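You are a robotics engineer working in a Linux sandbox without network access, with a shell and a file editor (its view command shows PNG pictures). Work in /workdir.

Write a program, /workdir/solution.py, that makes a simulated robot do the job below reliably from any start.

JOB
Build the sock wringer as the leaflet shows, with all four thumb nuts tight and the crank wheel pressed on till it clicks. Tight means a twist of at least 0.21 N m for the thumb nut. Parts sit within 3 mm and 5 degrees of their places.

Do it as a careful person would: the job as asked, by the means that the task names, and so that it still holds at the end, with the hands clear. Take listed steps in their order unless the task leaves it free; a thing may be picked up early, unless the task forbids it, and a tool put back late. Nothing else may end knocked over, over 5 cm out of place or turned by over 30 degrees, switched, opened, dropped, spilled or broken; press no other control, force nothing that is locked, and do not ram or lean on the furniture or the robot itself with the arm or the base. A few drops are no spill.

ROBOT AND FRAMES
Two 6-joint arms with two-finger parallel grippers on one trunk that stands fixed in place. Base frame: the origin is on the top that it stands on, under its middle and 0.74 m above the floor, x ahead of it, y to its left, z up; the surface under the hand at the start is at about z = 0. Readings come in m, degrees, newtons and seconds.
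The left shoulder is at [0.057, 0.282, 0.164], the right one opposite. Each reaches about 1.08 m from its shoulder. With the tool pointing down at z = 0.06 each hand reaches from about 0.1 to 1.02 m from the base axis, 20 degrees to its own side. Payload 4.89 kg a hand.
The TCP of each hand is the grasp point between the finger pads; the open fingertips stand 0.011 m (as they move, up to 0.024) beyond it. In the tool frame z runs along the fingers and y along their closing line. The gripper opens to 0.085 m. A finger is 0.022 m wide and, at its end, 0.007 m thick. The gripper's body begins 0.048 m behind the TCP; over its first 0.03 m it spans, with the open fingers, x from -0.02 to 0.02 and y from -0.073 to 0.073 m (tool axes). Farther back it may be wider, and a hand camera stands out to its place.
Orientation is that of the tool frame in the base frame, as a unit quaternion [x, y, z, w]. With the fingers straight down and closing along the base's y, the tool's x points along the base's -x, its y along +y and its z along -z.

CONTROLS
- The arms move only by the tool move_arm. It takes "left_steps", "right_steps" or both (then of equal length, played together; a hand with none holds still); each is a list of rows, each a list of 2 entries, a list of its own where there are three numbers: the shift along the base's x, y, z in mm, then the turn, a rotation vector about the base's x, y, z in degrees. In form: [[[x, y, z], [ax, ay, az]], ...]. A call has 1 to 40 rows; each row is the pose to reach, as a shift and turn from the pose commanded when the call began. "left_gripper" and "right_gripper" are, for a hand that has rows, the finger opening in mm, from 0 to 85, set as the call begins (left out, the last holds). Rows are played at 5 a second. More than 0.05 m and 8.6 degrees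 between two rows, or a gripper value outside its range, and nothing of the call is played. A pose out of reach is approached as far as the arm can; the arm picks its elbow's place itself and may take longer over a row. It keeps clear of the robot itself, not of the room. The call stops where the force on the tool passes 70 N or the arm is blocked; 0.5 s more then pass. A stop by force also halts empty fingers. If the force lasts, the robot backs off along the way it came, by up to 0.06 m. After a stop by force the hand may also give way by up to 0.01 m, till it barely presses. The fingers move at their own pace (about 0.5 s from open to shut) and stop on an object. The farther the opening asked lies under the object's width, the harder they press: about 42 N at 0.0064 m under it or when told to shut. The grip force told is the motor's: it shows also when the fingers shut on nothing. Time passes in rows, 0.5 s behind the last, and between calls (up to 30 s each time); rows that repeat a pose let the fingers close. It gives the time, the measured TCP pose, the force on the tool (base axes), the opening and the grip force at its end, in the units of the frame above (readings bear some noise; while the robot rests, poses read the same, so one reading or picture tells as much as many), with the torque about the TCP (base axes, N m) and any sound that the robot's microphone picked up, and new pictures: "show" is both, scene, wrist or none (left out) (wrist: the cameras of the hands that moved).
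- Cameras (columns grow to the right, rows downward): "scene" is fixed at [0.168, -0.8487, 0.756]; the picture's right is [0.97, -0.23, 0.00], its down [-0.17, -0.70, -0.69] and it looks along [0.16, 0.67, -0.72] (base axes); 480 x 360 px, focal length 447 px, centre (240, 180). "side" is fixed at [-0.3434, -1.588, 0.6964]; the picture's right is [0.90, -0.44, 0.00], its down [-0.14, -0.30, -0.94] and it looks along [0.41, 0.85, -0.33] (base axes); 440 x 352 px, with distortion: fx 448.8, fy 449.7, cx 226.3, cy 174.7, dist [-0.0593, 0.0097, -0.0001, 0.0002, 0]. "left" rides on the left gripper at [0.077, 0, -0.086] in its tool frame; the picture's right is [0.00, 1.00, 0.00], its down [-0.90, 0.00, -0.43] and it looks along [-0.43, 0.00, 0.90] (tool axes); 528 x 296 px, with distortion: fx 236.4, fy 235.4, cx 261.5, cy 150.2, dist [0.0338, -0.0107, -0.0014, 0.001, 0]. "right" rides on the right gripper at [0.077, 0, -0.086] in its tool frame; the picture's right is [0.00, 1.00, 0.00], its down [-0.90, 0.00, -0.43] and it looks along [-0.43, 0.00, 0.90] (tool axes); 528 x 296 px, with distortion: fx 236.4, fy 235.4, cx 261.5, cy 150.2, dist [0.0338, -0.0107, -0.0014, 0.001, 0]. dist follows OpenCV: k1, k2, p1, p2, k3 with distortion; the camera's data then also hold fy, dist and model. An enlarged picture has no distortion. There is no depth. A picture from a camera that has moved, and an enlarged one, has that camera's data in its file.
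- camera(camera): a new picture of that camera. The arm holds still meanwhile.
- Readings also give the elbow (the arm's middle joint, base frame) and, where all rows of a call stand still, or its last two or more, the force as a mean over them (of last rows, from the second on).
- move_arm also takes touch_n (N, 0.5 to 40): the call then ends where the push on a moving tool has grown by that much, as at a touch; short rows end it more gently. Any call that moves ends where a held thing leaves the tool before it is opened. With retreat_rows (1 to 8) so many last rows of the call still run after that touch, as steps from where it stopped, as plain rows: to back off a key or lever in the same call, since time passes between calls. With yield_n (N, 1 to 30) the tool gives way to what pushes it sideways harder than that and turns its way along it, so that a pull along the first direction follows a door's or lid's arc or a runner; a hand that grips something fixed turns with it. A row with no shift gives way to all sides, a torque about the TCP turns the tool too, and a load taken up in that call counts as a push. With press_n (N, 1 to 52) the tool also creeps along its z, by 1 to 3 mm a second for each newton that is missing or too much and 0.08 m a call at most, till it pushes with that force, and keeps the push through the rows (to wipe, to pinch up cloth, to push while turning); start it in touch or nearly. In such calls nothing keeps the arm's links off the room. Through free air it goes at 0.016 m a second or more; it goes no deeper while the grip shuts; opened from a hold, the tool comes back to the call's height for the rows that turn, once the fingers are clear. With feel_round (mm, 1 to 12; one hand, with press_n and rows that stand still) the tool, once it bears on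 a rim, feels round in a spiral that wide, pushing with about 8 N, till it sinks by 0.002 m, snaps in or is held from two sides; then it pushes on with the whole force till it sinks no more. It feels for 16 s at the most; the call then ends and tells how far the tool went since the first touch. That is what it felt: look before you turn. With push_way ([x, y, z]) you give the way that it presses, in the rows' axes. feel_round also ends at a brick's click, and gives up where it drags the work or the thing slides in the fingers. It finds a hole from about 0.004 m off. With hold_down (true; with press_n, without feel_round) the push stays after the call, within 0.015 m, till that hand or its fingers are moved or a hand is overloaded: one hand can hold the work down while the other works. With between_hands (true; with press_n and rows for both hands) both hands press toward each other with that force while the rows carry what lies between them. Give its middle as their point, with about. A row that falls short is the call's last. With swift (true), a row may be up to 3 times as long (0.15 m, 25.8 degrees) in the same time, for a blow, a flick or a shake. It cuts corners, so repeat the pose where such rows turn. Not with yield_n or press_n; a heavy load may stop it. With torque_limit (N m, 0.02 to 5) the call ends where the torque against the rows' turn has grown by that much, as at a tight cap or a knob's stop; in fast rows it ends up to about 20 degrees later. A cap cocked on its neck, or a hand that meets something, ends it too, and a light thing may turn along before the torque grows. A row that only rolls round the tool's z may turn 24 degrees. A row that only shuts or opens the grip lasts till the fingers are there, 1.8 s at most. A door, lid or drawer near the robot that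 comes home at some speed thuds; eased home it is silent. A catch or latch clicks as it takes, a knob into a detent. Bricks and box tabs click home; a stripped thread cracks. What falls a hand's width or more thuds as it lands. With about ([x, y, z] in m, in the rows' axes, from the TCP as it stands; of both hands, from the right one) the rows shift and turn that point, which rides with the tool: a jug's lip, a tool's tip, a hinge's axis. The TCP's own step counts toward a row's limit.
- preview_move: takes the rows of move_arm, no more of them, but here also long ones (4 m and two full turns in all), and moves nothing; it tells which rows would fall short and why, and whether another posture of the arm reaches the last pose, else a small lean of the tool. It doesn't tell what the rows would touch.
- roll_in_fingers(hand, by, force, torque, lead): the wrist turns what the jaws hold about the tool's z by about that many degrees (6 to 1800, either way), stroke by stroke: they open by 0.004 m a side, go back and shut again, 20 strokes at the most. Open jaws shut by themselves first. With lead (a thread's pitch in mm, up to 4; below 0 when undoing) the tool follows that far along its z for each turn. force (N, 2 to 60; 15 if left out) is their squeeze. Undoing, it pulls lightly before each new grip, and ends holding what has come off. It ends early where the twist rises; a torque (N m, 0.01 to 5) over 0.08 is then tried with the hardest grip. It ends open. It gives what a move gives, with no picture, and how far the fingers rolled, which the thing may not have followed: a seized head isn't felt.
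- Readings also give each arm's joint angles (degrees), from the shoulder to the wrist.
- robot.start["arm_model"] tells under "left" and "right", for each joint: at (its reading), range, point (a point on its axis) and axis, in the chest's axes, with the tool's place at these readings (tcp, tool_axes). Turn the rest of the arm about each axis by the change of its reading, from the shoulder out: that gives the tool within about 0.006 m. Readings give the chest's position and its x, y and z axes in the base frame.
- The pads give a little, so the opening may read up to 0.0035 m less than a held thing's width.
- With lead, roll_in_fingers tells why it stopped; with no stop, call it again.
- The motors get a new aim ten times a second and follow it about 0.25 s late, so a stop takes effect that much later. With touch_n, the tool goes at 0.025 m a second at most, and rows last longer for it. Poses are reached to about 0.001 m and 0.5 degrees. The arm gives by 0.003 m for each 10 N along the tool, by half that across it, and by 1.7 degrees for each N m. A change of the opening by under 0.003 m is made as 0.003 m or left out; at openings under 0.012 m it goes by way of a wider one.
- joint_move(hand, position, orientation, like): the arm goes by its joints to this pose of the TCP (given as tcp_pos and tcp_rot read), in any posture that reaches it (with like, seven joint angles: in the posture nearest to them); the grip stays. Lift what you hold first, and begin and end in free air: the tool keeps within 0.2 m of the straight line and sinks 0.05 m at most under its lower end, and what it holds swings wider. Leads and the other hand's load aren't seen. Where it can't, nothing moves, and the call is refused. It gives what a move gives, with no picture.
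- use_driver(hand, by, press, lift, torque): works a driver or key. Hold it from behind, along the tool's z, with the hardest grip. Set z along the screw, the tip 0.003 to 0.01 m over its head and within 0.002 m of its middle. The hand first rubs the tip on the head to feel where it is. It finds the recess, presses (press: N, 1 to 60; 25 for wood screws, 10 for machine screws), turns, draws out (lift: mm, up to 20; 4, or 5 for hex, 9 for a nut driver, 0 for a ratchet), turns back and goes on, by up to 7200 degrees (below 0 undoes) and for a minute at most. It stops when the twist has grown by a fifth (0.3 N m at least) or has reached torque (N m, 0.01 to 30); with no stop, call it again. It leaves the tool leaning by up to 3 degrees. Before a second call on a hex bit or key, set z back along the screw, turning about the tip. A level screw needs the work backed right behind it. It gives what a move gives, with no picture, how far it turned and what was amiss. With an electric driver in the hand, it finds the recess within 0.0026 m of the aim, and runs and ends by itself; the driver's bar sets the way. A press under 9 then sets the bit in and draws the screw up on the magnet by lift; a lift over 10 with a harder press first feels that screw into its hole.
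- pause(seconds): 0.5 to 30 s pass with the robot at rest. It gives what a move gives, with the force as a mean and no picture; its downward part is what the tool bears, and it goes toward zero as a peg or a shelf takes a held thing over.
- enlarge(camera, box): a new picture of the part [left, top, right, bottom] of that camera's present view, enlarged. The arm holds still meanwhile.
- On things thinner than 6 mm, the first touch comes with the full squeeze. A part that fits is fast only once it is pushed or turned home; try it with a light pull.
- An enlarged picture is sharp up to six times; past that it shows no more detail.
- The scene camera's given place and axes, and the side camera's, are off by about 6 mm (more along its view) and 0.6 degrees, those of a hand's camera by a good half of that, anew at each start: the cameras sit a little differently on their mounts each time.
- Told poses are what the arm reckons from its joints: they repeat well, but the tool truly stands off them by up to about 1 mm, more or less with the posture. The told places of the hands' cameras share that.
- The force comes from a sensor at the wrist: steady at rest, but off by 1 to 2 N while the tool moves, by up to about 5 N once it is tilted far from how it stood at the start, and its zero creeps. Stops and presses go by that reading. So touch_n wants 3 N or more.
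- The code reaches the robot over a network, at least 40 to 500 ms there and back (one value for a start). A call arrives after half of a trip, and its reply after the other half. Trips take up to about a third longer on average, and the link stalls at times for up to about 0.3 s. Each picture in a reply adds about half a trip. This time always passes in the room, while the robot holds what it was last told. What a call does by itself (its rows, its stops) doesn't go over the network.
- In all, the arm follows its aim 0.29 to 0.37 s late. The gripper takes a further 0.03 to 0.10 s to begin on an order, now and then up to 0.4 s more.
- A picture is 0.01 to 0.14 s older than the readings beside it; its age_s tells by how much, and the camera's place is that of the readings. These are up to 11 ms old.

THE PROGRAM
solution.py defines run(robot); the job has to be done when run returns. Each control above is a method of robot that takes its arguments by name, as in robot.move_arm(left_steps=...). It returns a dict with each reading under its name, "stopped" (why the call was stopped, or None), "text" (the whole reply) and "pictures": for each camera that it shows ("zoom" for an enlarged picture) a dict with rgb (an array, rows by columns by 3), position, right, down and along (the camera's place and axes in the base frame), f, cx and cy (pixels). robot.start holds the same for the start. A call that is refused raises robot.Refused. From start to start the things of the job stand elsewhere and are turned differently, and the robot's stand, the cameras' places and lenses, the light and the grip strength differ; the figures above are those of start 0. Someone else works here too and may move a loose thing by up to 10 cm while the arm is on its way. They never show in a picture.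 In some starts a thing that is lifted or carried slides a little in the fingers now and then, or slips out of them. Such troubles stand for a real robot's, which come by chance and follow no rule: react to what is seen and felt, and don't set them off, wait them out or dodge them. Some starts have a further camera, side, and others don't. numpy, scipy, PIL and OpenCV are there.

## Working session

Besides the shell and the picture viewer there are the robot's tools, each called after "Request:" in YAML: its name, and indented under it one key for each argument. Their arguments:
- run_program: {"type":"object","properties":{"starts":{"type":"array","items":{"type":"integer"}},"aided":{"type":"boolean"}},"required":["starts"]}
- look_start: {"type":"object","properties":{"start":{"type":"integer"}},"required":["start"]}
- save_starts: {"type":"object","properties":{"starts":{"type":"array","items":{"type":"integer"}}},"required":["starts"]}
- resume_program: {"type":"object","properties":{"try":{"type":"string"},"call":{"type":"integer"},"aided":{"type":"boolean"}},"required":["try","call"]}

Start 0 reads:
time_s: 0.0
left_tcp_pos: [0.5753, 0.2738, 0.3021]
left_tcp_rot: [0.0, 1.0, 0.0, 0.0]
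left_wrist_force: [-0.1, 0.2, 0.1]
left_wrist_torque: [-0.03, -0.01, 0.0]
left_opening: 0.0851
left_grasp_force: 0.1
left_joint angles: [1.3, 3.9, 0.0, 92.5, 96.5, 90.0, 1.3]
left_elbow: [0.0889, 0.412, 0.5881]
right_tcp_pos: [0.5268, -0.1924, 0.3226]
right_tcp_rot: [0.001, 1.0, 0.001, 0.0]
right_wrist_force: [-0.1, -0.4, -0.1]
right_wrist_torque: [0.06, -0.01, 0.0]
right_opening: 0.0851
right_grasp_force: 0.0
right_joint angles: [11.0, 1.4, 0.0, 92.2, 93.6, 89.9, 11.1]
right_elbow: [0.0691, -0.411, 0.5893]
chest position: [0.0002, 0.0, 0.1638]
chest axes: [[1.0, -0.0002, 0.0], [0.0002, 1.0, 0.0], [0.0, 0.0, 1.0]]
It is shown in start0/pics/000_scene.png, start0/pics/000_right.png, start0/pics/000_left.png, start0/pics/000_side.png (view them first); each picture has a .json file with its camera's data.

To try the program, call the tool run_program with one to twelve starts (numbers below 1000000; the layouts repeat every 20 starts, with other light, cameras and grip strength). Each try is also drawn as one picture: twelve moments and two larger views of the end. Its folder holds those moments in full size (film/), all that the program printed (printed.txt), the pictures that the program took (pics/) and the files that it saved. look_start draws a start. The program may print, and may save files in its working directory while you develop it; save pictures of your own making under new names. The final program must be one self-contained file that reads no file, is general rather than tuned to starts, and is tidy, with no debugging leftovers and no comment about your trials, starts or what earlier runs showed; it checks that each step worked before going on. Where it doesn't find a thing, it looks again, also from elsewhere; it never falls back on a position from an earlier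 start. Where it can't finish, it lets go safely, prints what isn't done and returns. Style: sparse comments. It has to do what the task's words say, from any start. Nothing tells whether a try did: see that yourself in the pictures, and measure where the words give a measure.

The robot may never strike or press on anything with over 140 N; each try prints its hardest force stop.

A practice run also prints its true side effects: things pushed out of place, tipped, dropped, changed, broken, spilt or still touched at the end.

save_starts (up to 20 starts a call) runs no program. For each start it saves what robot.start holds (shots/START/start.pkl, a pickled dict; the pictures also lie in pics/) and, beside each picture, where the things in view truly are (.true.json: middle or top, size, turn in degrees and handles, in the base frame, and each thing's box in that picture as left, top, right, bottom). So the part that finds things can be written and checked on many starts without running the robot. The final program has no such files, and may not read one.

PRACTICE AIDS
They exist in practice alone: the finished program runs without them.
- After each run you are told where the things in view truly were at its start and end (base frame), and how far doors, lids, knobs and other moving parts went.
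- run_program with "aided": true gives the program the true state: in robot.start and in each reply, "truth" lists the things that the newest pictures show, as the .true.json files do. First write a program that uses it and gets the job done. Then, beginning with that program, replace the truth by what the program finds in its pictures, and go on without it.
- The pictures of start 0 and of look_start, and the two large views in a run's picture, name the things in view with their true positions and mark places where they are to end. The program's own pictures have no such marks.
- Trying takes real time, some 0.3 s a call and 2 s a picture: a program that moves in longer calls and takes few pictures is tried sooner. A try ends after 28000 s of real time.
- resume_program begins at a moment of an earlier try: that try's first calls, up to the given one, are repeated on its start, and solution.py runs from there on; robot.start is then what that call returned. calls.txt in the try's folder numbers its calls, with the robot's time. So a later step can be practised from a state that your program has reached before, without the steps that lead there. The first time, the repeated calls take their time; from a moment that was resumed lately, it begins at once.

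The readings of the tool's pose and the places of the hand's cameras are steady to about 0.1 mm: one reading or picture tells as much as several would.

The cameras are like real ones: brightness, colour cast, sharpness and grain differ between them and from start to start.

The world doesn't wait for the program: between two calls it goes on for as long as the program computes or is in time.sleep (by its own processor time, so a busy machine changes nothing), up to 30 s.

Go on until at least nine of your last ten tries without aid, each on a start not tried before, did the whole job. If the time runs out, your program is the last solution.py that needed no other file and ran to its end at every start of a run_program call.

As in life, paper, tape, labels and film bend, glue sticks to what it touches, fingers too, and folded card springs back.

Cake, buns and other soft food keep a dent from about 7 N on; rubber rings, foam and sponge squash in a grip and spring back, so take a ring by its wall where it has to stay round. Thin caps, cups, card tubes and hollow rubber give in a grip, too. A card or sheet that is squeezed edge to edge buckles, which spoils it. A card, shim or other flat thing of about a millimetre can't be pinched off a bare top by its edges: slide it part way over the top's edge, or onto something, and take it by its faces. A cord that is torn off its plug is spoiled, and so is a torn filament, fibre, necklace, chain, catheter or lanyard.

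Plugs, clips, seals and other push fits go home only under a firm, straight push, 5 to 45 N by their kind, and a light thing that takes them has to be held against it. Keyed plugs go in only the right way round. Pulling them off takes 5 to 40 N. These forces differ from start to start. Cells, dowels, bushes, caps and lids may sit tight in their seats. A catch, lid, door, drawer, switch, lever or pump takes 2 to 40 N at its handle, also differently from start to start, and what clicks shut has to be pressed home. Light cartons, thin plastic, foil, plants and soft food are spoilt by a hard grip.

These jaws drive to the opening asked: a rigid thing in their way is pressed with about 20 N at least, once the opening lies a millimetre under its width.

```bash
cd /workdir; ls -laR . | head -60; for f in start0/pics/*.json; do echo $f; cat $f; echo; done; nproc; free -g
```

```text
.:
total 16
drwxr-xr-x  4 agent agent 4096 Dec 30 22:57 .
drwxr-xr-x 22 root  root  4096 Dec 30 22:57 ..
drwxr-xr-x  2 agent agent 4096 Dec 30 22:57 pics
drwxr-xr-x  3 agent agent 4096 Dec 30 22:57 start0

./pics:
total 8
drwxr-xr-x 2 agent agent 4096 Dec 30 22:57 .
drwxr-xr-x 4 agent agent 4096 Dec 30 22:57 ..

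./start0:
total 12
drwxr-xr-x 3 agent agent 4096 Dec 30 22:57 .
drwxr-xr-x 4 agent agent 4096 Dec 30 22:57 ..
drwxr-xr-x 2 agent agent 4096 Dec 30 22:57 pics

./start0/pics:
total 928
drwxr-xr-x 2 agent agent   4096 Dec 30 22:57 .
drwxr-xr-x 3 agent agent   4096 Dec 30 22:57 ..
-rw-r--r-- 1 agent agent    273 Jan  1  1970 000_left.json
-rw-r--r-- 1 agent agent 173275 Jan  1  1970 000_left.png
-rw-r--r-- 1 agent agent    272 Jan  1  1970 000_right.json
-rw-r--r-- 1 agent agent 249443 Jan  1  1970 000_right.png
-rw-r--r-- 1 agent agent    196 Jan  1  1970 000_scene.json
-rw-r--r-- 1 agent agent 265118 Jan  1  1970 000_scene.png
-rw-r--r-- 1 agent agent    277 Jan  1  1970 000_side.json
-rw-r--r-- 1 agent agent 232308 Jan  1  1970 000_side.png
start0/pics/000_left.json
{"position": [0.4981, 0.2743, 0.3887], "right": [-0.001, 1.0, -0.001], "down": [0.9027, 0.0014, 0.4302], "along": [0.4302, -0.0005, -0.9027], "f": 236.4, "cx": 261.5, "cy": 150.2, "fy": 235.4, "dist": [0.0338, -0.0107, -0.0014, 0.001, 0], "model": "radial", "age_s": 0.115}
start0/pics/000_right.json
{"position": [0.4499, -0.1926, 0.4083], "right": [-0.0003, 1.0, 0.0005], "down": [0.903, 0.0001, 0.4296], "along": [0.4297, 0.0006, -0.903], "f": 236.4, "cx": 261.5, "cy": 150.2, "fy": 235.4, "dist": [0.0338, -0.0107, -0.0014, 0.001, 0], "model": "radial", "age_s": 0.098}
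start0/pics/000_scene.json
{"position": [0.168, -0.8487, 0.756], "right": [0.9736, -0.2282, 0.0], "down": [-0.1652, -0.7049, -0.6898], "along": [0.1574, 0.6716, -0.724], "f": 446.8, "cx": 240.0, "cy": 180.0, "age_s": 0.111}
start0/pics/000_side.json
{"position": [-0.3434, -1.588, 0.6964], "right": [0.8997, -0.4366, 0.0], "down": [-0.145, -0.2989, -0.9432], "along": [0.4118, 0.8486, -0.3322], "f": 448.8, "cx": 226.3, "cy": 174.7, "fy": 449.7, "dist": [-0.0593, 0.0097, -0.0001, 0.0002, 0], "model": "radial", "age_s": 0.106}
2
               total        used        free      shared  buff/cache   available
Mem:               3           0           3           0           0           3
Swap:              0           0           0
```

View /workdir/start0/pics/000_scene.png

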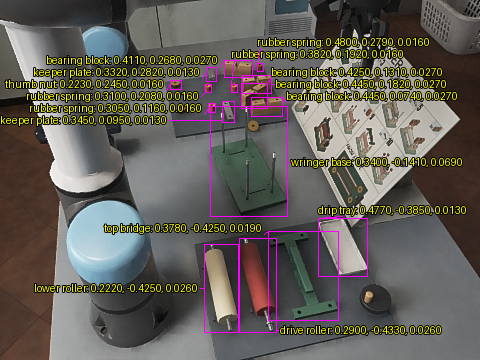

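View /workdir/start0/pics/000_right.png

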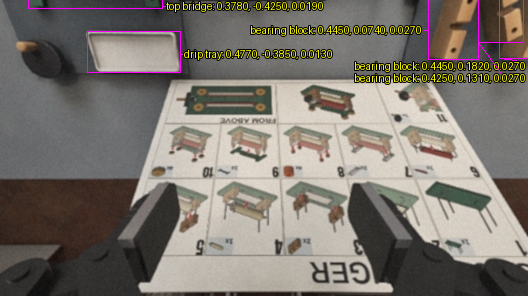

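View /workdir/start0/pics/000_left.png

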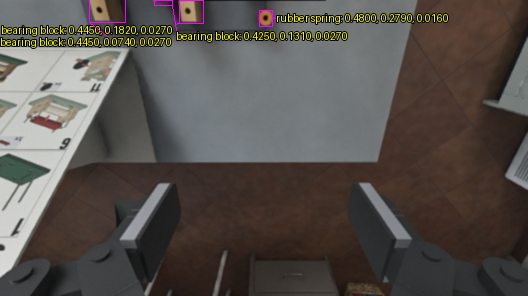

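View /workdir/start0/pics/000_side.png

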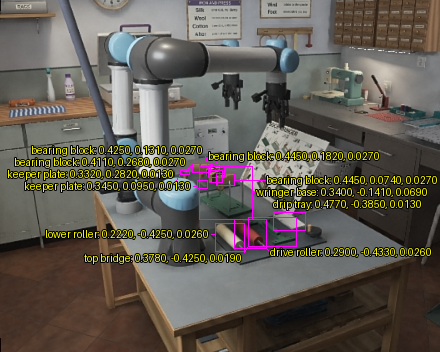

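Request:
save_starts:
  starts: [0,1,2,3,4,5,6,7,8,9,10,11,12,13,14,15,16,17,18,19]

```text
shots/0: start.pkl, pics/000_scene.true.json, pics/000_right.true.json, pics/000_left.true.json, pics/000_side.true.json
shots/1: start.pkl, pics/000_scene.true.json, pics/000_right.true.json, pics/000_left.true.json, pics/000_side.true.json
shots/2: start.pkl, pics/000_scene.true.json, pics/000_right.true.json, pics/000_left.true.json, pics/000_side.true.json
shots/3: start.pkl, pics/000_scene.true.json, pics/000_right.true.json, pics/000_left.true.json, pics/000_side.true.json
shots/4: start.pkl, pics/000_scene.true.json, pics/000_right.true.json, pics/000_left.true.json, pics/000_side.true.json
shots/5: start.pkl, pics/000_scene.true.json, pics/000_right.true.json, pics/000_left.true.json, pics/000_side.true.json
shots/6: start.pkl, pics/000_scene.true.json, pics/000_right.true.json, pics/000_left.true.json, pics/000_side.true.json
shots/7: start.pkl, pics/000_scene.true.json, pics/000_right.true.json, pics/000_left.true.json, pics/000_side.true.json
shots/8: start.pkl, pics/000_scene.true.json, pics/000_right.true.json, pics/000_left.true.json, pics/000_side.true.json
shots/9: start.pkl, pics/000_scene.true.json, pics/000_right.true.json, pics/000_left.true.json, pics/000_side.true.json
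shots/10: start.pkl, pics/000_scene.true.json, pics/000_right.true.json, pics/000_left.true.json, pics/000_side.true.json
shots/11: start.pkl, pics/000_scene.true.json, pics/000_right.true.json, pics/000_left.true.json, pics/000_side.true.json
shots/12: start.pkl, pics/000_scene.true.json, pics/000_right.true.json, pics/000_left.true.json, pics/000_side.true.json
shots/13: start.pkl, pics/000_scene.true.json, pics/000_right.true.json, pics/000_left.true.json, pics/000_side.true.json
shots/14: start.pkl, pics/000_scene.true.json, pics/000_right.true.json, pics/000_left.true.json, pics/000_side.true.json
shots/15: start.pkl, pics/000_scene.true.json, pics/000_right.true.json, pics/000_left.true.json, pics/000_side.true.json
shots/16: start.pkl, pics/000_scene.true.json, pics/000_right.true.json, pics/000_left.true.json, pics/000_side.true.json
shots/17: start.pkl, pics/000_scene.true.json, pics/000_right.true.json, pics/000_left.true.json, pics/000_side.true.json
shots/18: start.pkl, pics/000_scene.true.json, pics/000_right.true.json, pics/000_left.true.json, pics/000_side.true.json
shots/19: start.pkl, pics/000_scene.true.json, pics/000_right.true.json, pics/000_left.true.json, pics/000_side.true.json
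```

```bash
cd /workdir; ls -R shots | head -40; cat shots/0/pics/*scene.true.json; python3 -V; python3 -c "import cv2,scipy,numpy;print(cv2.__version__,scipy.__version__,numpy.__version__)"; pip list 2>/dev/null
```

```text
shots:
0
1
10
11
12
13
14
15
16
17
18
19
2
3
4
5
6
7
8
9

shots/0:
pics
start.pkl

shots/0/pics:
000_left.json
000_left.png
000_left.true.json
000_right.json
000_right.png
000_right.true.json
000_scene.json
000_scene.png
000_scene.true.json
000_side.json
000_side.png
000_side.true.json

{"time_s": 0.0, "things": [{"name": "wringer base", "centre": [0.34, -0.141, 0.069], "size": [0.22, 0.11, 0.139], "yaw": -83.0, "tilt": 0, "foot_top_z": [0.0, 0.139], "box": [210, 106, 287, 216]}, {"name": "bearing block", "centre": [0.411, 0.268, 0.027], "size": [0.018, 0.08, 0.037], "yaw": 64.0, "tilt": 0, "foot_top_z": [0.008, 0.045], "box": [224, 60, 252, 77]}, {"name": "rubber spring", "centre": [0.31, 0.208, 0.016], "size": [0.018, 0.018, 0.016], "yaw": 0.0, "tilt": 0, "foot_top_z": [0.008, 0.024], "box": [205, 84, 211, 92]}, {"name": "bearing block", "centre": [0.445, 0.182, 0.027], "size": [0.018, 0.08, 0.037], "yaw": -90.0, "tilt": 0, "foot_top_z": [0.008, 0.045], "box": [242, 75, 271, 93]}, {"name": "rubber spring", "centre": [0.305, 0.116, 0.016], "size": [0.018, 0.018, 0.016], "yaw": 79.0, "tilt": 0, "foot_top_z": [0.008, 0.024], "box": [208, 103, 215, 112]}, {"name": "bearing block", "centre": [0.425, 0.131, 0.027], "size": [0.018, 0.08, 0.037], "yaw": 120.0, "tilt": 0, "foot_top_z": [0.008, 0.045], "box": [241, 83, 267, 108]}, {"name": "rubber spring", "centre": [0.382, 0.192, 0.016], "size": [0.018, 0.018, 0.016], "yaw": 9.0, "tilt": 0, "foot_top_z": [0.008, 0.024], "box": [231, 84, 237, 92]}, {"name": "bearing block", "centre": [0.445, 0.074, 0.027],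 "size": [0.018, 0.08, 0.037], "yaw": -90.0, "tilt": 0, "foot_top_z": [0.008, 0.045], "box": [251, 97, 282, 116]}, {"name": "rubber spring", "centre": [0.48, 0.279, 0.016], "size": [0.018, 0.018, 0.016], "yaw": -107.0, "tilt": 0, "foot_top_z": [0.008, 0.024], "box": [257, 63, 263, 71]}, {"name": "keeper plate", "centre": [0.332, 0.282, 0.013], "size": [0.018, 0.08, 0.01], "yaw": -2.0, "tilt": 11, "foot_top_z": [0.0, 0.025], "box": [206, 67, 216, 81]}, {"name": "keeper plate", "centre": [0.345, 0.095, 0.013], "size": [0.018, 0.08, 0.01], "yaw": 0.0, "tilt": 0, "foot_top_z": [0.008, 0.018], "box": [222, 101, 234, 122]}, {"name": "lower roller", "centre": [0.222, -0.425, 0.026], "size": [0.036, 0.036, 0.182], "yaw": 180.0, "tilt": 90, "foot_top_z": [0.006, 0.046], "box": [204, 244, 238, 332]}, {"name": "drive roller", "centre": [0.29, -0.433, 0.026], "size": [0.036, 0.036, 0.198], "yaw": 180.0, "tilt": 90, "foot_top_z": [0.006, 0.046], "box": [239, 238, 276, 332]}, {"name": "top bridge", "centre": [0.378, -0.425, 0.019], "size": [0.178, 0.08, 0.022], "yaw": -90.0, "tilt": 0, "foot_top_z": [0.008, 0.03], "box": [268, 231, 338, 320]}, {"name": "drip tray", "centre": [0.477, -0.385, 0.013], "size": [0.128, 0.056, 0.01], "yaw": -90.0, "tilt": 0, "foot_top_z": [0.008, 0.018], "box": [318, 218, 367, 276]}, {"name": "thumb nut", "centre": [0.223, 0.245, 0.016], "size": [0.028, 0.028, 0.015], "yaw": -90.0, "tilt": 0, "foot_top_z": [0.008, 0.023], "box": [170, 80, 181, 89]}]}Python 3.13.15
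4.12.0 1.16.1 2.3.5
```

```bash
cd /workdir; cat > dump.py <<'E'
import json,glob,pickle
for s in range(20):
    seen={}
    for f in glob.glob(f'shots/{s}/pics/*.true.json'):
        for t in json.load(open(f))['things']:
            seen[(t['name'],tuple(t['centre']))]=t
    print('== start',s, [f.split('_')[-1] for f in glob.glob(f'shots/{s}/pics/*.png')])
    for k in sorted(seen):
        t=seen[k]
        if s<3 or t['name'] not in('rubber spring',): print('  ',t['name'],t['centre'],t['size'] if s<3 else '',t['yaw'],t['tilt'],t['foot_top_z'], {k:v for k,v in t.items() if k not in('name','centre','size','yaw','tilt','foot_top_z','box')})
E
python3 dump.py | head -230
python3 -c "
import pickle
d=pickle.load(open('shots/0/start.pkl','rb'))
for k,v in d.items():
    if k=='pictures': print(k,{a:{x:(y if x!='rgb' else y.shape) for x,y in b.items()} for a,b in v.items()})
    else: print(k,v)
"
```

```text
== start 0 ['scene.png', 'left.png', 'right.png', 'side.png']
   bearing block [0.411, 0.268, 0.027] [0.018, 0.08, 0.037] 64.0 0 [0.008, 0.045] {}
   bearing block [0.425, 0.131, 0.027] [0.018, 0.08, 0.037] 120.0 0 [0.008, 0.045] {}
   bearing block [0.445, 0.074, 0.027] [0.018, 0.08, 0.037] -90.0 0 [0.008, 0.045] {}
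   bearing block [0.445, 0.182, 0.027] [0.018, 0.08, 0.037] -90.0 0 [0.008, 0.045] {}
   drip tray [0.477, -0.385, 0.013] [0.128, 0.056, 0.01] -90.0 0 [0.008, 0.018] {}
   drive roller [0.29, -0.433, 0.026] [0.036, 0.036, 0.198] 180.0 90 [0.006, 0.046] {}
   keeper plate [0.332, 0.282, 0.013] [0.018, 0.08, 0.01] -2.0 11 [0.0, 0.025] {}
   keeper plate [0.345, 0.095, 0.013] [0.018, 0.08, 0.01] 0.0 0 [0.008, 0.018] {}
   lower roller [0.222, -0.425, 0.026] [0.036, 0.036, 0.182] 180.0 90 [0.006, 0.046] {}
   rubber spring [0.305, 0.116, 0.016] [0.018, 0.018, 0.016] 79.0 0 [0.008, 0.024] {}
   rubber spring [0.31, 0.208, 0.016] [0.018, 0.018, 0.016] 0.0 0 [0.008, 0.024] {}
   rubber spring [0.382, 0.192, 0.016] [0.018, 0.018, 0.016] 9.0 0 [0.008, 0.024] {}
   rubber spring [0.48, 0.279, 0.016] [0.018, 0.018, 0.016] -107.0 0 [0.008, 0.024] {}
   thumb nut [0.223, 0.245, 0.016] [0.028, 0.028, 0.015] -90.0 0 [0.008, 0.023] {}
   top bridge [0.378, -0.425, 0.019] [0.178, 0.08, 0.022] -90.0 0 [0.008, 0.03] {}
   wringer base [0.34, -0.141, 0.069] [0.22, 0.11, 0.139] -83.0 0 [0.0, 0.139] {}
== start 1 ['scene.png', 'left.png', 'right.png', 'side.png']
   bearing block [0.413, 0.132, 0.027] [0.018, 0.08, 0.037] 106.0 0 [0.008, 0.045] {}
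   bearing block [0.425, 0.279, 0.027] [0.018, 0.08, 0.037] -128.0 0 [0.008, 0.045] {}
   bearing block [0.445, 0.074, 0.027] [0.018, 0.08, 0.037] -90.0 0 [0.008, 0.045] {}
   bearing block [0.457, 0.195, 0.027] [0.018, 0.08, 0.037] -68.0 0 [0.008, 0.045] {}
   drip tray [0.477, -0.385, 0.013] [0.128, 0.056, 0.01] -90.0 0 [0.008, 0.018] {}
   drive roller [0.29, -0.433, 0.026] [0.036, 0.036, 0.198] 180.0 90 [0.006, 0.046] {}
   keeper plate [0.319, 0.264, 0.013] [0.018, 0.08, 0.01] -5.0 0 [0.008, 0.018] {}
   keeper plate [0.345, 0.095, 0.013] [0.018, 0.08, 0.01] 0.0 0 [0.008, 0.018] {}
   lower roller [0.222, -0.425, 0.026] [0.036, 0.036, 0.182] 180.0 90 [0.006, 0.046] {}
   rubber spring [0.293, 0.136, 0.016] [0.018, 0.018, 0.016] -120.0 0 [0.008, 0.024] {}
   rubber spring [0.294, 0.186, 0.016] [0.018, 0.018, 0.016] 93.0 0 [0.008, 0.024] {}
   rubber spring [0.33, 0.012, 0.008] [0.018, 0.018, 0.016] 8.0 90 [-0.003, 0.02] {}
   rubber spring [0.362, 0.293, 0.008] [0.018, 0.018, 0.016] -178.0 90 [-0.003, 0.02] {}
   thumb nut [0.05, 0.129, 0.008] [0.028, 0.028, 0.015] 19.0 0 [0.0, 0.015] {}
   top bridge [0.378, -0.425, 0.019] [0.178, 0.08, 0.022] -90.0 0 [0.008, 0.03] {}
   wringer base [0.389, -0.146, 0.069] [0.22, 0.11, 0.139] 89.0 0 [0.0, 0.139] {}
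== start 2 ['scene.png', 'left.png', 'right.png', 'side.png']
   bearing block [0.39, 0.393, 0.025] [0.018, 0.08, 0.037] 160.0 9 [0.0, 0.049] {}
   bearing block [0.421, 0.147, 0.027] [0.018, 0.08, 0.037] -42.0 0 [0.008, 0.045] {}
   bearing block [0.445, 0.228, 0.027] [0.018, 0.08, 0.037] -90.0 0 [0.008, 0.045] {}
   bearing block [0.464, 0.407, 0.009] [0.018, 0.08, 0.037] -79.0 90 [0.0, 0.018] {}
   drip tray [0.509, -0.316, 0.013] [0.128, 0.056, 0.01] -10.0 0 [0.008, 0.018] {}
   drive roller [0.29, -0.333, 0.026] [0.036, 0.036, 0.198] 180.0 90 [0.006, 0.046] {}
   keeper plate [0.311, 0.333, 0.013] [0.018, 0.08, 0.01] -72.0 0 [0.008, 0.018] {}
   keeper plate [0.345, 0.195, 0.013] [0.018, 0.08, 0.01] 0.0 0 [0.008, 0.018] {}
   lower roller [0.222, -0.325, 0.026] [0.036, 0.036, 0.182] 180.0 90 [0.006, 0.046] {}
   rubber spring [0.306, 0.245, 0.016] [0.018, 0.018, 0.016] 141.0 0 [0.008, 0.024] {}
   rubber spring [0.318, 0.378, 0.016] [0.018, 0.018, 0.016] -180.0 0 [0.008, 0.024] {}
   rubber spring [0.353, 0.261, 0.016] [0.018, 0.018, 0.016] 102.0 0 [0.008, 0.024] {}
   rubber spring [0.432, 0.263, 0.016] [0.018, 0.018, 0.016] -10.0 0 [0.008, 0.024] {}
   thumb nut [0.228, 0.356, 0.016] [0.028, 0.028, 0.015] 26.0 0 [0.008, 0.023] {}
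   top bridge [0.378, -0.325, 0.019] [0.178, 0.08, 0.022] -90.0 0 [0.008, 0.03] {}
   wringer base [0.396, -0.067, 0.069] [0.22, 0.11, 0.139] 90.0 0 [0.0, 0.139] {}
== start 3 ['scene.png', 'left.png', 'right.png', 'side.png']
   bearing block [0.445, 0.074, 0.027]  -90.0 0 [0.008, 0.045] {}
   bearing block [0.445, 0.128, 0.027]  -90.0 0 [0.008, 0.045] {}
   bearing block [0.445, 0.182, 0.027]  -90.0 0 [0.008, 0.045] {}
   bearing block [0.486, 0.26, 0.027]  -169.0 0 [0.008, 0.045] {}
   drip tray [0.477, -0.385, 0.013]  -90.0 0 [0.008, 0.018] {}
   drive roller [0.29, -0.433, 0.026]  -180.0 90 [0.006, 0.046] {}
   keeper plate [0.345, 0.095, 0.013]  0.0 0 [0.008, 0.018] {}
   keeper plate [0.357, 0.19, 0.013]  19.0 0 [0.008, 0.018] {}
   lower roller [0.222, -0.425, 0.026]  -180.0 90 [0.006, 0.046] {}
   thumb nut [0.223, 0.245, 0.016]  -90.0 0 [0.008, 0.023] {}
   top bridge [0.378, -0.425, 0.019]  -90.0 0 [0.008, 0.03] {}
   wringer base [0.38, -0.153, 0.069]  118.0 0 [0.0, 0.139] {}
== start 4 ['scene.png', 'left.png', 'right.png', 'side.png']
   bearing block [0.391, 0.377, 0.027]  141.0 0 [0.008, 0.045] {}
   bearing block [0.443, 0.141, 0.027]  -130.0 0 [0.008, 0.045] {}
   bearing block [0.499, 0.283, 0.026]  59.0 12 [0.0, 0.052] {}
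   bearing block [0.501, 0.378, 0.026]  -62.0 11 [0.0, 0.051] {}
   drip tray [0.477, -0.285, 0.013]  -90.0 0 [0.008, 0.018] {}
   drive roller [0.29, -0.333, 0.026]  180.0 90 [0.006, 0.046] {}
   keeper plate [0.314, 0.374, 0.013]  -167.0 0 [0.008, 0.018] {}
   keeper plate [0.345, 0.195, 0.013]  0.0 0 [0.008, 0.018] {}
   lower roller [0.222, -0.325, 0.026]  180.0 90 [0.006, 0.046] {}
   thumb nut [0.187, 0.355, 0.011]  138.0 36 [-0.007, 0.029] {}
   top bridge [0.378, -0.325, 0.019]  -90.0 0 [0.008, 0.03] {}
   wringer base [0.35, -0.035, 0.069]  -80.0 0 [0.0, 0.139] {}
== start 5 ['scene.png', 'left.png', 'right.png', 'side.png']
   bearing block [0.396, 0.18, 0.027]  -96.0 0 [0.008, 0.045] {}
   bearing block [0.443, 0.117, 0.027]  77.0 0 [0.008, 0.045] {}
   bearing block [0.445, 0.236, 0.027]  -90.0 0 [0.008, 0.045] {}
   bearing block [0.469, 0.031, 0.027]  -132.0 0 [0.008, 0.045] {}
   drip tray [0.477, -0.385, 0.013]  -90.0 0 [0.008, 0.018] {}
   drive roller [0.29, -0.433, 0.026]  180.0 90 [0.006, 0.046] {}
   keeper plate [0.345, 0.095, 0.013]  0.0 0 [0.008, 0.018] {}
   keeper plate [0.395, 0.286, 0.012]  115.0 16 [0.0, 0.023] {}
   lower roller [0.222, -0.425, 0.026]  180.0 90 [0.006, 0.046] {}
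   thumb nut [0.049, 0.215, 0.008]  7.0 0 [0.0, 0.015] {}
   top bridge [0.378, -0.425, 0.019]  -90.0 0 [0.008, 0.03] {}
   wringer base [0.345, -0.13, 0.069]  -90.0 0 [0.0, 0.139] {}
== start 6 ['scene.png', 'left.png', 'right.png', 'side.png']
   bearing block [0.445, 0.128, 0.027]  -90.0 0 [0.008, 0.045] {}
   bearing block [0.445, 0.182, 0.027]  -90.0 0 [0.008, 0.045] {}
   bearing block [0.463, 0.038, 0.027]  90.0 0 [0.008, 0.045] {}
   bearing block [0.532, 0.283, 0.009]  179.0 90 [0.0, 0.018] {}
   drip tray [0.477, -0.385, 0.013]  -90.0 0 [0.008, 0.018] {}
   drive roller [0.29, -0.433, 0.026]  180.0 90 [0.006, 0.046] {}
   keeper plate [0.345, 0.095, 0.013]  0.0 0 [0.008, 0.018] {}
   keeper plate [0.36, 0.218, 0.013]  26.0 0 [0.008, 0.018] {}
   lower roller [0.222, -0.425, 0.026]  180.0 90 [0.006, 0.046] {}
   thumb nut [0.125, 0.284, 0.008]  104.0 0 [0.0, 0.015] {}
   top bridge [0.378, -0.425, 0.019]  -90.0 0 [0.008, 0.03] {}
   wringer base [0.342, -0.099, 0.069]  -89.0 0 [0.0, 0.139] {}
== start 7 ['scene.png', 'left.png', 'right.png', 'side.png']
   bearing block [0.41, 0.192, 0.027]  86.0 0 [0.008, 0.045] {}
   bearing block [0.417, 0.131, 0.027]  -71.0 0 [0.008, 0.045] {}
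   bearing block [0.445, 0.074, 0.027]  -90.0 0 [0.008, 0.045] {}
   bearing block [0.492, 0.253, 0.027]  74.0 0 [0.008, 0.045] {}
   drip tray [0.477, -0.385, 0.013]  -90.0 0 [0.008, 0.018] {}
   drive roller [0.29, -0.433, 0.026]  -180.0 90 [0.006, 0.046] {}
   keeper plate [0.252, 0.29, 0.01]  78.0 18 [0.0, 0.02] {}
   keeper plate [0.345, 0.095, 0.013]  0.0 0 [0.008, 0.018] {}
   lower roller [0.222, -0.425, 0.026]  -180.0 90 [0.006, 0.046] {}
   thumb nut [0.234, 0.232, 0.016]  103.0 0 [0.008, 0.023] {}
   top bridge [0.378, -0.425, 0.019]  -90.0 0 [0.008, 0.03] {}
   wringer base [0.394, -0.117, 0.069]  -116.0 0 [0.0, 0.139] {}
== start 8 ['scene.png', 'left.png', 'right.png', 'side.png']
   bearing block [0.417, 0.227, 0.027]  83.0 0 [0.008, 0.045] {}
   bearing block [0.422, 0.081, 0.027]  139.0 0 [0.008, 0.045] {}
   bearing block [0.445, 0.178, 0.027]  -90.0 0 [0.008, 0.045] {}
   bearing block [0.453, 0.321, 0.027]  -97.0 0 [0.008, 0.045] {}
   drip tray [0.477, -0.335, 0.013]  -90.0 0 [0.008, 0.018] {}
   drive roller [0.29, -0.383, 0.026]  180.0 90 [0.006, 0.046] {}
   keeper plate [0.322, 0.235, 0.013]  -104.0 0 [0.008, 0.018] {}
   keeper plate [0.345, 0.145, 0.013]  0.0 0 [0.008, 0.018] {}
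   lower roller [0.222, -0.375, 0.026]  180.0 90 [0.006, 0.046] {}
   thumb nut [0.241, 0.287, 0.016]  66.0 0 [0.008, 0.023] {}
   top bridge [0.378, -0.375, 0.019]  -90.0 0 [0.008, 0.03] {}
   wringer base [0.368, -0.097, 0.069]  69.0 0 [0.0, 0.139] {}
== start 9 ['scene.png', 'left.png', 'right.png', 'side.png']
   bearing block [0.429, 0.147, 0.027]  8.0 0 [0.008, 0.045] {}
   bearing block [0.445, 0.228, 0.027]  -90.0 0 [0.008, 0.045] {}
   bearing block [0.445, 0.282, 0.027]  -90.0 0 [0.008, 0.045] {}
   bearing block [0.445, 0.336, 0.027]  -90.0 0 [0.008, 0.045] {}
   drip tray [0.512, -0.32, 0.013]  -167.0 7 [0.0, 0.026] {}
   drive roller [0.29, -0.333, 0.026]  180.0 90 [0.006, 0.046] {}
   keeper plate [0.345, 0.195, 0.013]  0.0 0 [0.008, 0.018] {}
   keeper plate [0.362, 0.306, 0.013]  -27.0 0 [0.008, 0.018] {}
   lower roller [0.222, -0.325, 0.026]  180.0 90 [0.006, 0.046] {}
   thumb nut [0.189, 0.379, 0.012]  -94.0 44 [-0.005, 0.029] {}
   top bridge [0.378, -0.325, 0.019]  -90.0 0 [0.008, 0.03] {}
   wringer base [0.345, -0.03, 0.069]  -90.0 0 [0.0, 0.139] {}
== start 10 ['scene.png', 'left.png', 'right.png', 'side.png']
   bearing block [0.403, 0.037, 0.027]  -175.0 0 [0.008, 0.045] {}
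   bearing block [0.435, 0.276, 0.027]  100.0 0 [0.008, 0.045] {}
   bearing block [0.44, 0.205, 0.027]  -5.0 0 [0.008, 0.045] {}
   bearing block [0.445, 0.128, 0.027]  -90.0 0 [0.008, 0.045] {}
   drip tray [0.477, -0.385, 0.013]  -90.0 0 [0.008, 0.018] {}
   drive roller [0.29, -0.433, 0.026]  -180.0 90 [0.006, 0.046] {}
   keeper plate [0.345, 0.095, 0.013]  0.0 0 [0.008, 0.018] {}
   keeper plate [0.369, 0.2, 0.013]  137.0 0 [0.008, 0.018] {}
   lower roller [0.222, -0.425, 0.026]  -180.0 90 [0.006, 0.046] {}
   thumb nut [0.226, 0.279, 0.016]  79.0 0 [0.008, 0.023] {}
   top bridge [0.378, -0.425, 0.019]  -90.0 0 [0.008, 0.03] {}
   wringer base [0.399, -0.151, 0.069]  -99.0 0 [0.0, 0.139] {}
== start 11 ['scene.png', 'left.png', 'right.png', 'side.png']
   bearing block [0.378, 0.315, 0.009]  -18.0 90 [0.0, 0.018] {}
   bearing block [0.445, 0.182, 0.027]  -90.0 0 [0.008, 0.045] {}
   bearing block [0.455, 0.147, 0.027]  90.0 0 [0.008, 0.045] {}
   bearing block [0.463, 0.001, 0.009]  101.0 90 [0.0, 0.018] {}
   drip tray [0.477, -0.385, 0.013]  -90.0 0 [0.008, 0.018] {}
   drive roller [0.29, -0.433, 0.026]  180.0 90 [0.006, 0.046] {}
   keeper plate [0.345, 0.095, 0.013]  0.0 0 [0.008, 0.018] {}
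   keeper plate [0.471, 0.279, 0.013]  165.0 0 [0.008, 0.018] {}
   lower roller [0.222, -0.425, 0.026]  180.0 90 [0.006, 0.046] {}
   thumb nut [0.161, 0.275, 0.008]  -18.0 0 [0.0, 0.015] {}
   top bridge [0.378, -0.425, 0.019]  -90.0 0 [0.008, 0.03] {}
   wringer base [0.39, -0.14, 0.069]  55.0 0 [0.0, 0.139] {}
== start 12 ['scene.png', 'left.png', 'right.png', 'side.png']
   bearing block [0.444, 0.175, 0.026]  149.0 11 [0.0, 0.052] {}
   bearing block [0.445, 0.278, 0.027]  -90.0 0 [0.008, 0.045] {}
   bearing block [0.471, 0.338, 0.027]  95.0 0 [0.008, 0.045] {}
   bearing block [0.485, 0.437, 0.026]  160.0 10 [0.0, 0.051] {}
   drip tray [0.477, -0.235, 0.013]  -90.0 0 [0.008, 0.018] {}
   drive roller [0.29, -0.283, 0.026]  180.0 90 [0.006, 0.046] {}
   keeper plate [0.31, 0.315, 0.013]  -180.0 0 [0.008, 0.018] {}
   keeper plate [0.345, 0.245, 0.013]  0.0 0 [0.008, 0.018] {}
   lower roller [0.222, -0.275, 0.026]  180.0 90 [0.006, 0.046] {}
   thumb nut [0.223, 0.395, 0.016]  -90.0 0 [0.008, 0.023] {}
   top bridge [0.378, -0.275, 0.019]  -90.0 0 [0.008, 0.03] {}
   wringer base [0.342, 0.017, 0.069]  -92.0 0 [0.0, 0.139] {}
== start 13 ['scene.png', 'left.png', 'right.png', 'side.png']
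   bearing block [0.41, 0.243, 0.027]  -143.0 0 [0.008, 0.045] {}
   bearing block [0.445, 0.128, 0.027]  -90.0 0 [0.008, 0.045] {}
   bearing block [0.445, 0.182, 0.027]  -90.0 0 [0.008, 0.045] {}
   bearing block [0.448, 0.064, 0.027]  -2.0 0 [0.008, 0.045] {}
   drip tray [0.477, -0.385, 0.013]  -90.0 0 [0.008, 0.018] {}
   drive roller [0.29, -0.433, 0.026]  180.0 90 [0.006, 0.046] {}
   keeper plate [0.345, 0.095, 0.013]  0.0 0 [0.008, 0.018] {}
   keeper plate [0.473, 0.277, 0.013]  6.0 0 [0.008, 0.018] {}
   lower roller [0.222, -0.425, 0.026]  180.0 90 [0.006, 0.046] {}
   thumb nut [0.155, 0.265, 0.008]  167.0 0 [0.0, 0.015] {}
   top bridge [0.378, -0.425, 0.019]  -90.0 0 [0.008, 0.03] {}
   wringer base [0.377, -0.132, 0.069]  -97.0 0 [0.0, 0.139] {}
== start 14 ['scene.png', 'left.png', 'right.png', 'side.png']
   bearing block [0.445, 0.174, 0.027]  -90.0 0 [0.008, 0.045] {}
   bearing block [0.445, 0.228, 0.027]  -90.0 0 [0.008, 0.045] {}
   bearing block [0.445, 0.282, 0.027]  -90.0 0 [0.008, 0.045] {}
   bearing block [0.464, 0.364, 0.027]  120.0 0 [0.008, 0.045] {}
   drip tray [0.477, -0.285, 0.013]  -90.0 0 [0.008, 0.018] {}
   drive roller [0.29, -0.333, 0.026]  180.0 90 [0.006, 0.046] {}
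   keeper plate [0.345, 0.195, 0.013]  0.0 0 [0.008, 0.018] {}
   keeper plate [0.371, 0.341, 0.013]  -95.0 0 [0.008, 0.018] {}
   lower roller [0.222, -0.325, 0.026]  180.0 90 [0.006, 0.046] {}
   thumb nut [0.236, 0.366, 0.016]  16.0 0 [0.008, 0.023] {}
   top bridge [0.378, -0.325, 0.019]  -90.0 0 [0.008, 0.03] {}
   wringer base [0.345, -0.03, 0.069]  -90.0 0 [0.0, 0.139] {}
== start 15 ['scene.png', 'left.png', 'right.png', 'side.png']
   bearing block [0.268, 0.291, 0.025]  -177.0 10 [0.0, 0.05] {}
   bearing block [0.45, 0.268, 0.027]  -178.0 0 [0.008, 0.045] {}
   bearing block [0.474, 0.042, 0.027]  150.0 0 [0.008, 0.045] {}
   bearing block [0.49, 0.164, 0.027]  135.0 0 [0.008, 0.045] {}
   drip tray [0.477, -0.385, 0.013]  -90.0 0 [0.008, 0.018] {}
   drive roller [0.29, -0.433, 0.026]  180.0 90 [0.006, 0.046] {}
   keeper plate [0.345, 0.095, 0.013]  0.0 0 [0.008, 0.018] {}
   keeper plate [0.405, 0.135, 0.013]  -156.0 0 [0.008, 0.018] {}
   lower roller [0.222, -0.425, 0.026]  180.0 90 [0.006, 0.046] {}
   thumb nut [0.064, 0.25, 0.008]  124.0 0 [0.0, 0.015] {}
   top bridge [0.378, -0.425, 0.019]  -90.0 0 [0.008, 0.03] {}
   wringer base [0.365, -0.114, 0.069]  -4.0 0 [0.0, 0.139] {}
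== start 16 ['scene.png', 'left.png', 'right.png', 'side.png']
   bearing block [0.336, 0.203, 0.027]  104.0 0 [0.008, 0.045] {}
   bearing block [0.342, 0.0, 0.009]  100.0 90 [0.0, 0.018] {}
   bearing block [0.445, 0.074, 0.027]  -90.0 0 [0.008, 0.045] {}
   bearing block [0.508, 0.193, 0.025]  110.0 9 [0.0, 0.049] {}
   drip tray [0.507, -0.44, 0.013]  102.0 0 [0.008, 0.018] {}
   drive roller [0.29, -0.433, 0.026]  -180.0 90 [0.006, 0.046] {}
   keeper plate [0.345, 0.095, 0.013]  0.0 0 [0.008, 0.018] {}
   keeper plate [0.358, 0.289, 0.012]  153.0 10 [0.0, 0.023] {}
   lower roller [0.222, -0.425, 0.026]  -180.0 90 [0.006, 0.046] {}
stopped None
text time_s: 0.0
left_tcp_pos: [0.5753, 0.2738, 0.3021]
left_tcp_rot: [0.0, 1.0, 0.0, 0.0]
left_wrist_force: [-0.1, 0.2, 0.1]
left_wrist_torque: [-0.03, -0.01, 0.0]
left_opening: 0.0851
left_grasp_force: 0.1
left_joint angles: [1.3, 3.9, 0.0, 92.5, 96.5, 90.0, 1.3]
left_elbow: [0.0889, 0.412, 0.5881]
right_tcp_pos: [0.5268, -0.1924, 0.3226]
right_tcp_rot: [0.001, 1.0, 0.001, 0.0]
right_wrist_force: [-0.1, -0.4, -0.1]
right_wrist_torque: [0.06, -0.01, 0.0]
right_opening: 0.0851
right_grasp_force: 0.0
right_joint angles: [11.0, 1.4, 0.0, 92.2, 93.6, 89.9, 11.1]
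right_elbow: [0.0691, -0.411, 0.5893]
chest position: [0.0002, 0.0, 0.1638]
chest axes: [[1.0, -0.0002, 0.0], [0.0002, 1.0, 0.0], [0.0, 0.0, 1.0]]
time_s 0.0
left_tcp_pos [0.5753, 0.2738, 0.3021]
left_tcp_rot [0.0, 1.0, 0.0, 0.0]
left_wrist_force [-0.1, 0.2, 0.1]
left_wrist_torque [-0.03, -0.01, 0.0]
left_opening 0.0851
left_grasp_force 0.1
left_joint angles [1.3, 3.9, 0.0, 92.5, 96.5, 90.0, 1.3]
left_elbow [0.0889, 0.412, 0.5881]
right_tcp_pos [0.5268, -0.1924, 0.3226]
right_tcp_rot [0.001, 1.0, 0.001, 0.0]
right_wrist_force [-0.1, -0.4, -0.1]
right_wrist_torque [0.06, -0.01, 0.0]
right_opening 0.0851
right_grasp_force 0.0
right_joint angles [11.0, 1.4, 0.0, 92.2, 93.6, 89.9, 11.1]
right_elbow [0.0691, -0.411, 0.5893]
chest position [0.0002, 0.0, 0.1638]
chest axes [[1.0, -0.0002, 0.0], [0.0002, 1.0, 0.0], [0.0, 0.0, 1.0]]
pictures {'scene': {'position': array([ 0.168 , -0.8487,  0.756 ]), 'right': array([ 0.9736, -0.2282,  0.    ]), 'down': array([-0.1652, -0.7049, -0.6898]), 'along': array([ 0.1574,  0.6716, -0.724 ]), 'f': 446.8, 'cx': 240.0, 'cy': 180.0, 'age_s': 0.111, 'rgb': (360, 480, 3)}, 'right': {'position': array([ 0.4499, -0.1926,  0.4083]), 'right': array([-3.e-04,  1.e+00,  5.e-04]), 'down': array([9.030e-01, 1.000e-04, 4.296e-01]), 'along': array([ 4.297e-01,  6.000e-04, -9.030e-01]), 'f': 236.4, 'cx': 261.5, 'cy': 150.2, 'fy': 235.4, 'dist': array([ 0.0338, -0.0107, -0.0014,  0.001 ,  0.    ]), 'model': 'radial', 'age_s': 0.098, 'rgb': (296, 528, 3)}, 'left': {'position': array([0.4981, 0.2743, 0.3887]), 'right': array([-0.001,  1.   , -0.001]), 'down': array([0.9027, 0.0014, 0.4302]), 'along': array([ 4.302e-01, -5.000e-04, -9.027e-01]), 'f': 236.4, 'cx': 261.5, 'cy': 150.2, 'fy': 235.4, 'dist': array([ 0.0338, -0.0107, -0.0014,  0.001 ,  0.    ]), 'model':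 'radial', 'age_s': 0.115, 'rgb': (296, 528, 3)}, 'side': {'position': array([-0.3434, -1.588 ,  0.6964]), 'right': array([ 0.8997, -0.4366,  0.    ]), 'down': array([-0.145 , -0.2989, -0.9432]), 'along': array([ 0.4118,  0.8486, -0.3322]), 'f': 448.8, 'cx': 226.3, 'cy': 174.7, 'fy': 449.7, 'dist': array([-0.0593,  0.0097, -0.0001,  0.0002,  0.    ]), 'model': 'radial', 'age_s': 0.106, 'rgb': (352, 440, 3)}}
arm_model {'left': {'at': [1.33, 3.89, 0.01, 92.54, 96.47, 89.97, 1.32], 'range': [[-170.0, 170.0], [-95.0, 112.0], [0.0, 0.0], [2.0, 164.0], [-66.0, 273.0], [-170.0, 170.0], [-175.0, 175.0]], 'point': [[0.06, 0.42, 0.0], [0.0568, 0.282, 0.0], [0.0568, 0.282, 0.0], [0.0886, 0.4123, 0.4241], [0.4781, 0.4033, 0.3801], [0.4751, 0.2764, 0.3801], [0.5752, 0.274, 0.2802]], 'axis': [[0.0, 0.0, -1.0], [0.0231, 0.9997, 0.0], [0.0, 0.0, 0.0], [0.0231, 0.9997, 0.0], [-0.0231, -0.9997, 0.0], [0.9997, -0.0231, 0.0007], [-0.0007, 0.0005, 1.0]], 'slides': [False, False, False, False, False, False, False], 'tcp': [0.5753, 0.2739, 0.1382], 'tool_axes': [[-1.0, 0.0, -0.0007], [0.0, 1.0, -0.0005], [0.0007, -0.0005, -1.0]]}, 'right': {'at': [11.02, 1.38, 0.0, 92.16, 93.57, 89.94, 11.06], 'range': [[-170.0, 170.0], [-95.0, 112.0], [0.0, 0.0], [2.0, 164.0], [-66.0, 273.0], [-170.0, 170.0], [-175.0, 175.0]], 'point': [[0.06, -0.42, 0.0], [0.0336, -0.2845, 0.0], [0.0336, -0.2845, 0.0], [0.0687, -0.4112, 0.4249], [0.4528, -0.3364, 0.4007], [0.4285, -0.2117, 0.4007], [0.5267, -0.1925, 0.3007]], 'axis': [[0.0, 0.0, 1.0], [-0.1911, 0.9816, 0.0], [0.0, 0.0, 0.0], [-0.1911, 0.9816, 0.0], [0.1911, -0.9816, 0.0], [-0.9816, -0.1911, -0.0005], [0.0003, 0.0012, -1.0]], 'slides': [False, False, False, False, False, False, False], 'tcp': [0.5267, -0.1923, 0.1587], 'tool_axes': [[-1.0, 0.0008, -0.0003],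 [0.0008, 1.0, 0.0012], [0.0003, 0.0012, -1.0]]}}Exception ignored on flushing sys.stdout:
BrokenPipeError: [Errno 32] Broken pipe
```

```bash
cd /workdir; python3 -c "
from PIL import Image
import numpy as np
for g in range(2):
    W=Image.new('RGB',(480*4,360*3))
    for i in range(10):
        s=g*10+i
        W.paste(Image.open(f'shots/{s}/pics/000_scene.png'),((i%4)*480,(i//4)*360))
    W.save(f'pics/m{g}.png')
"
```

```text
(no output)
```

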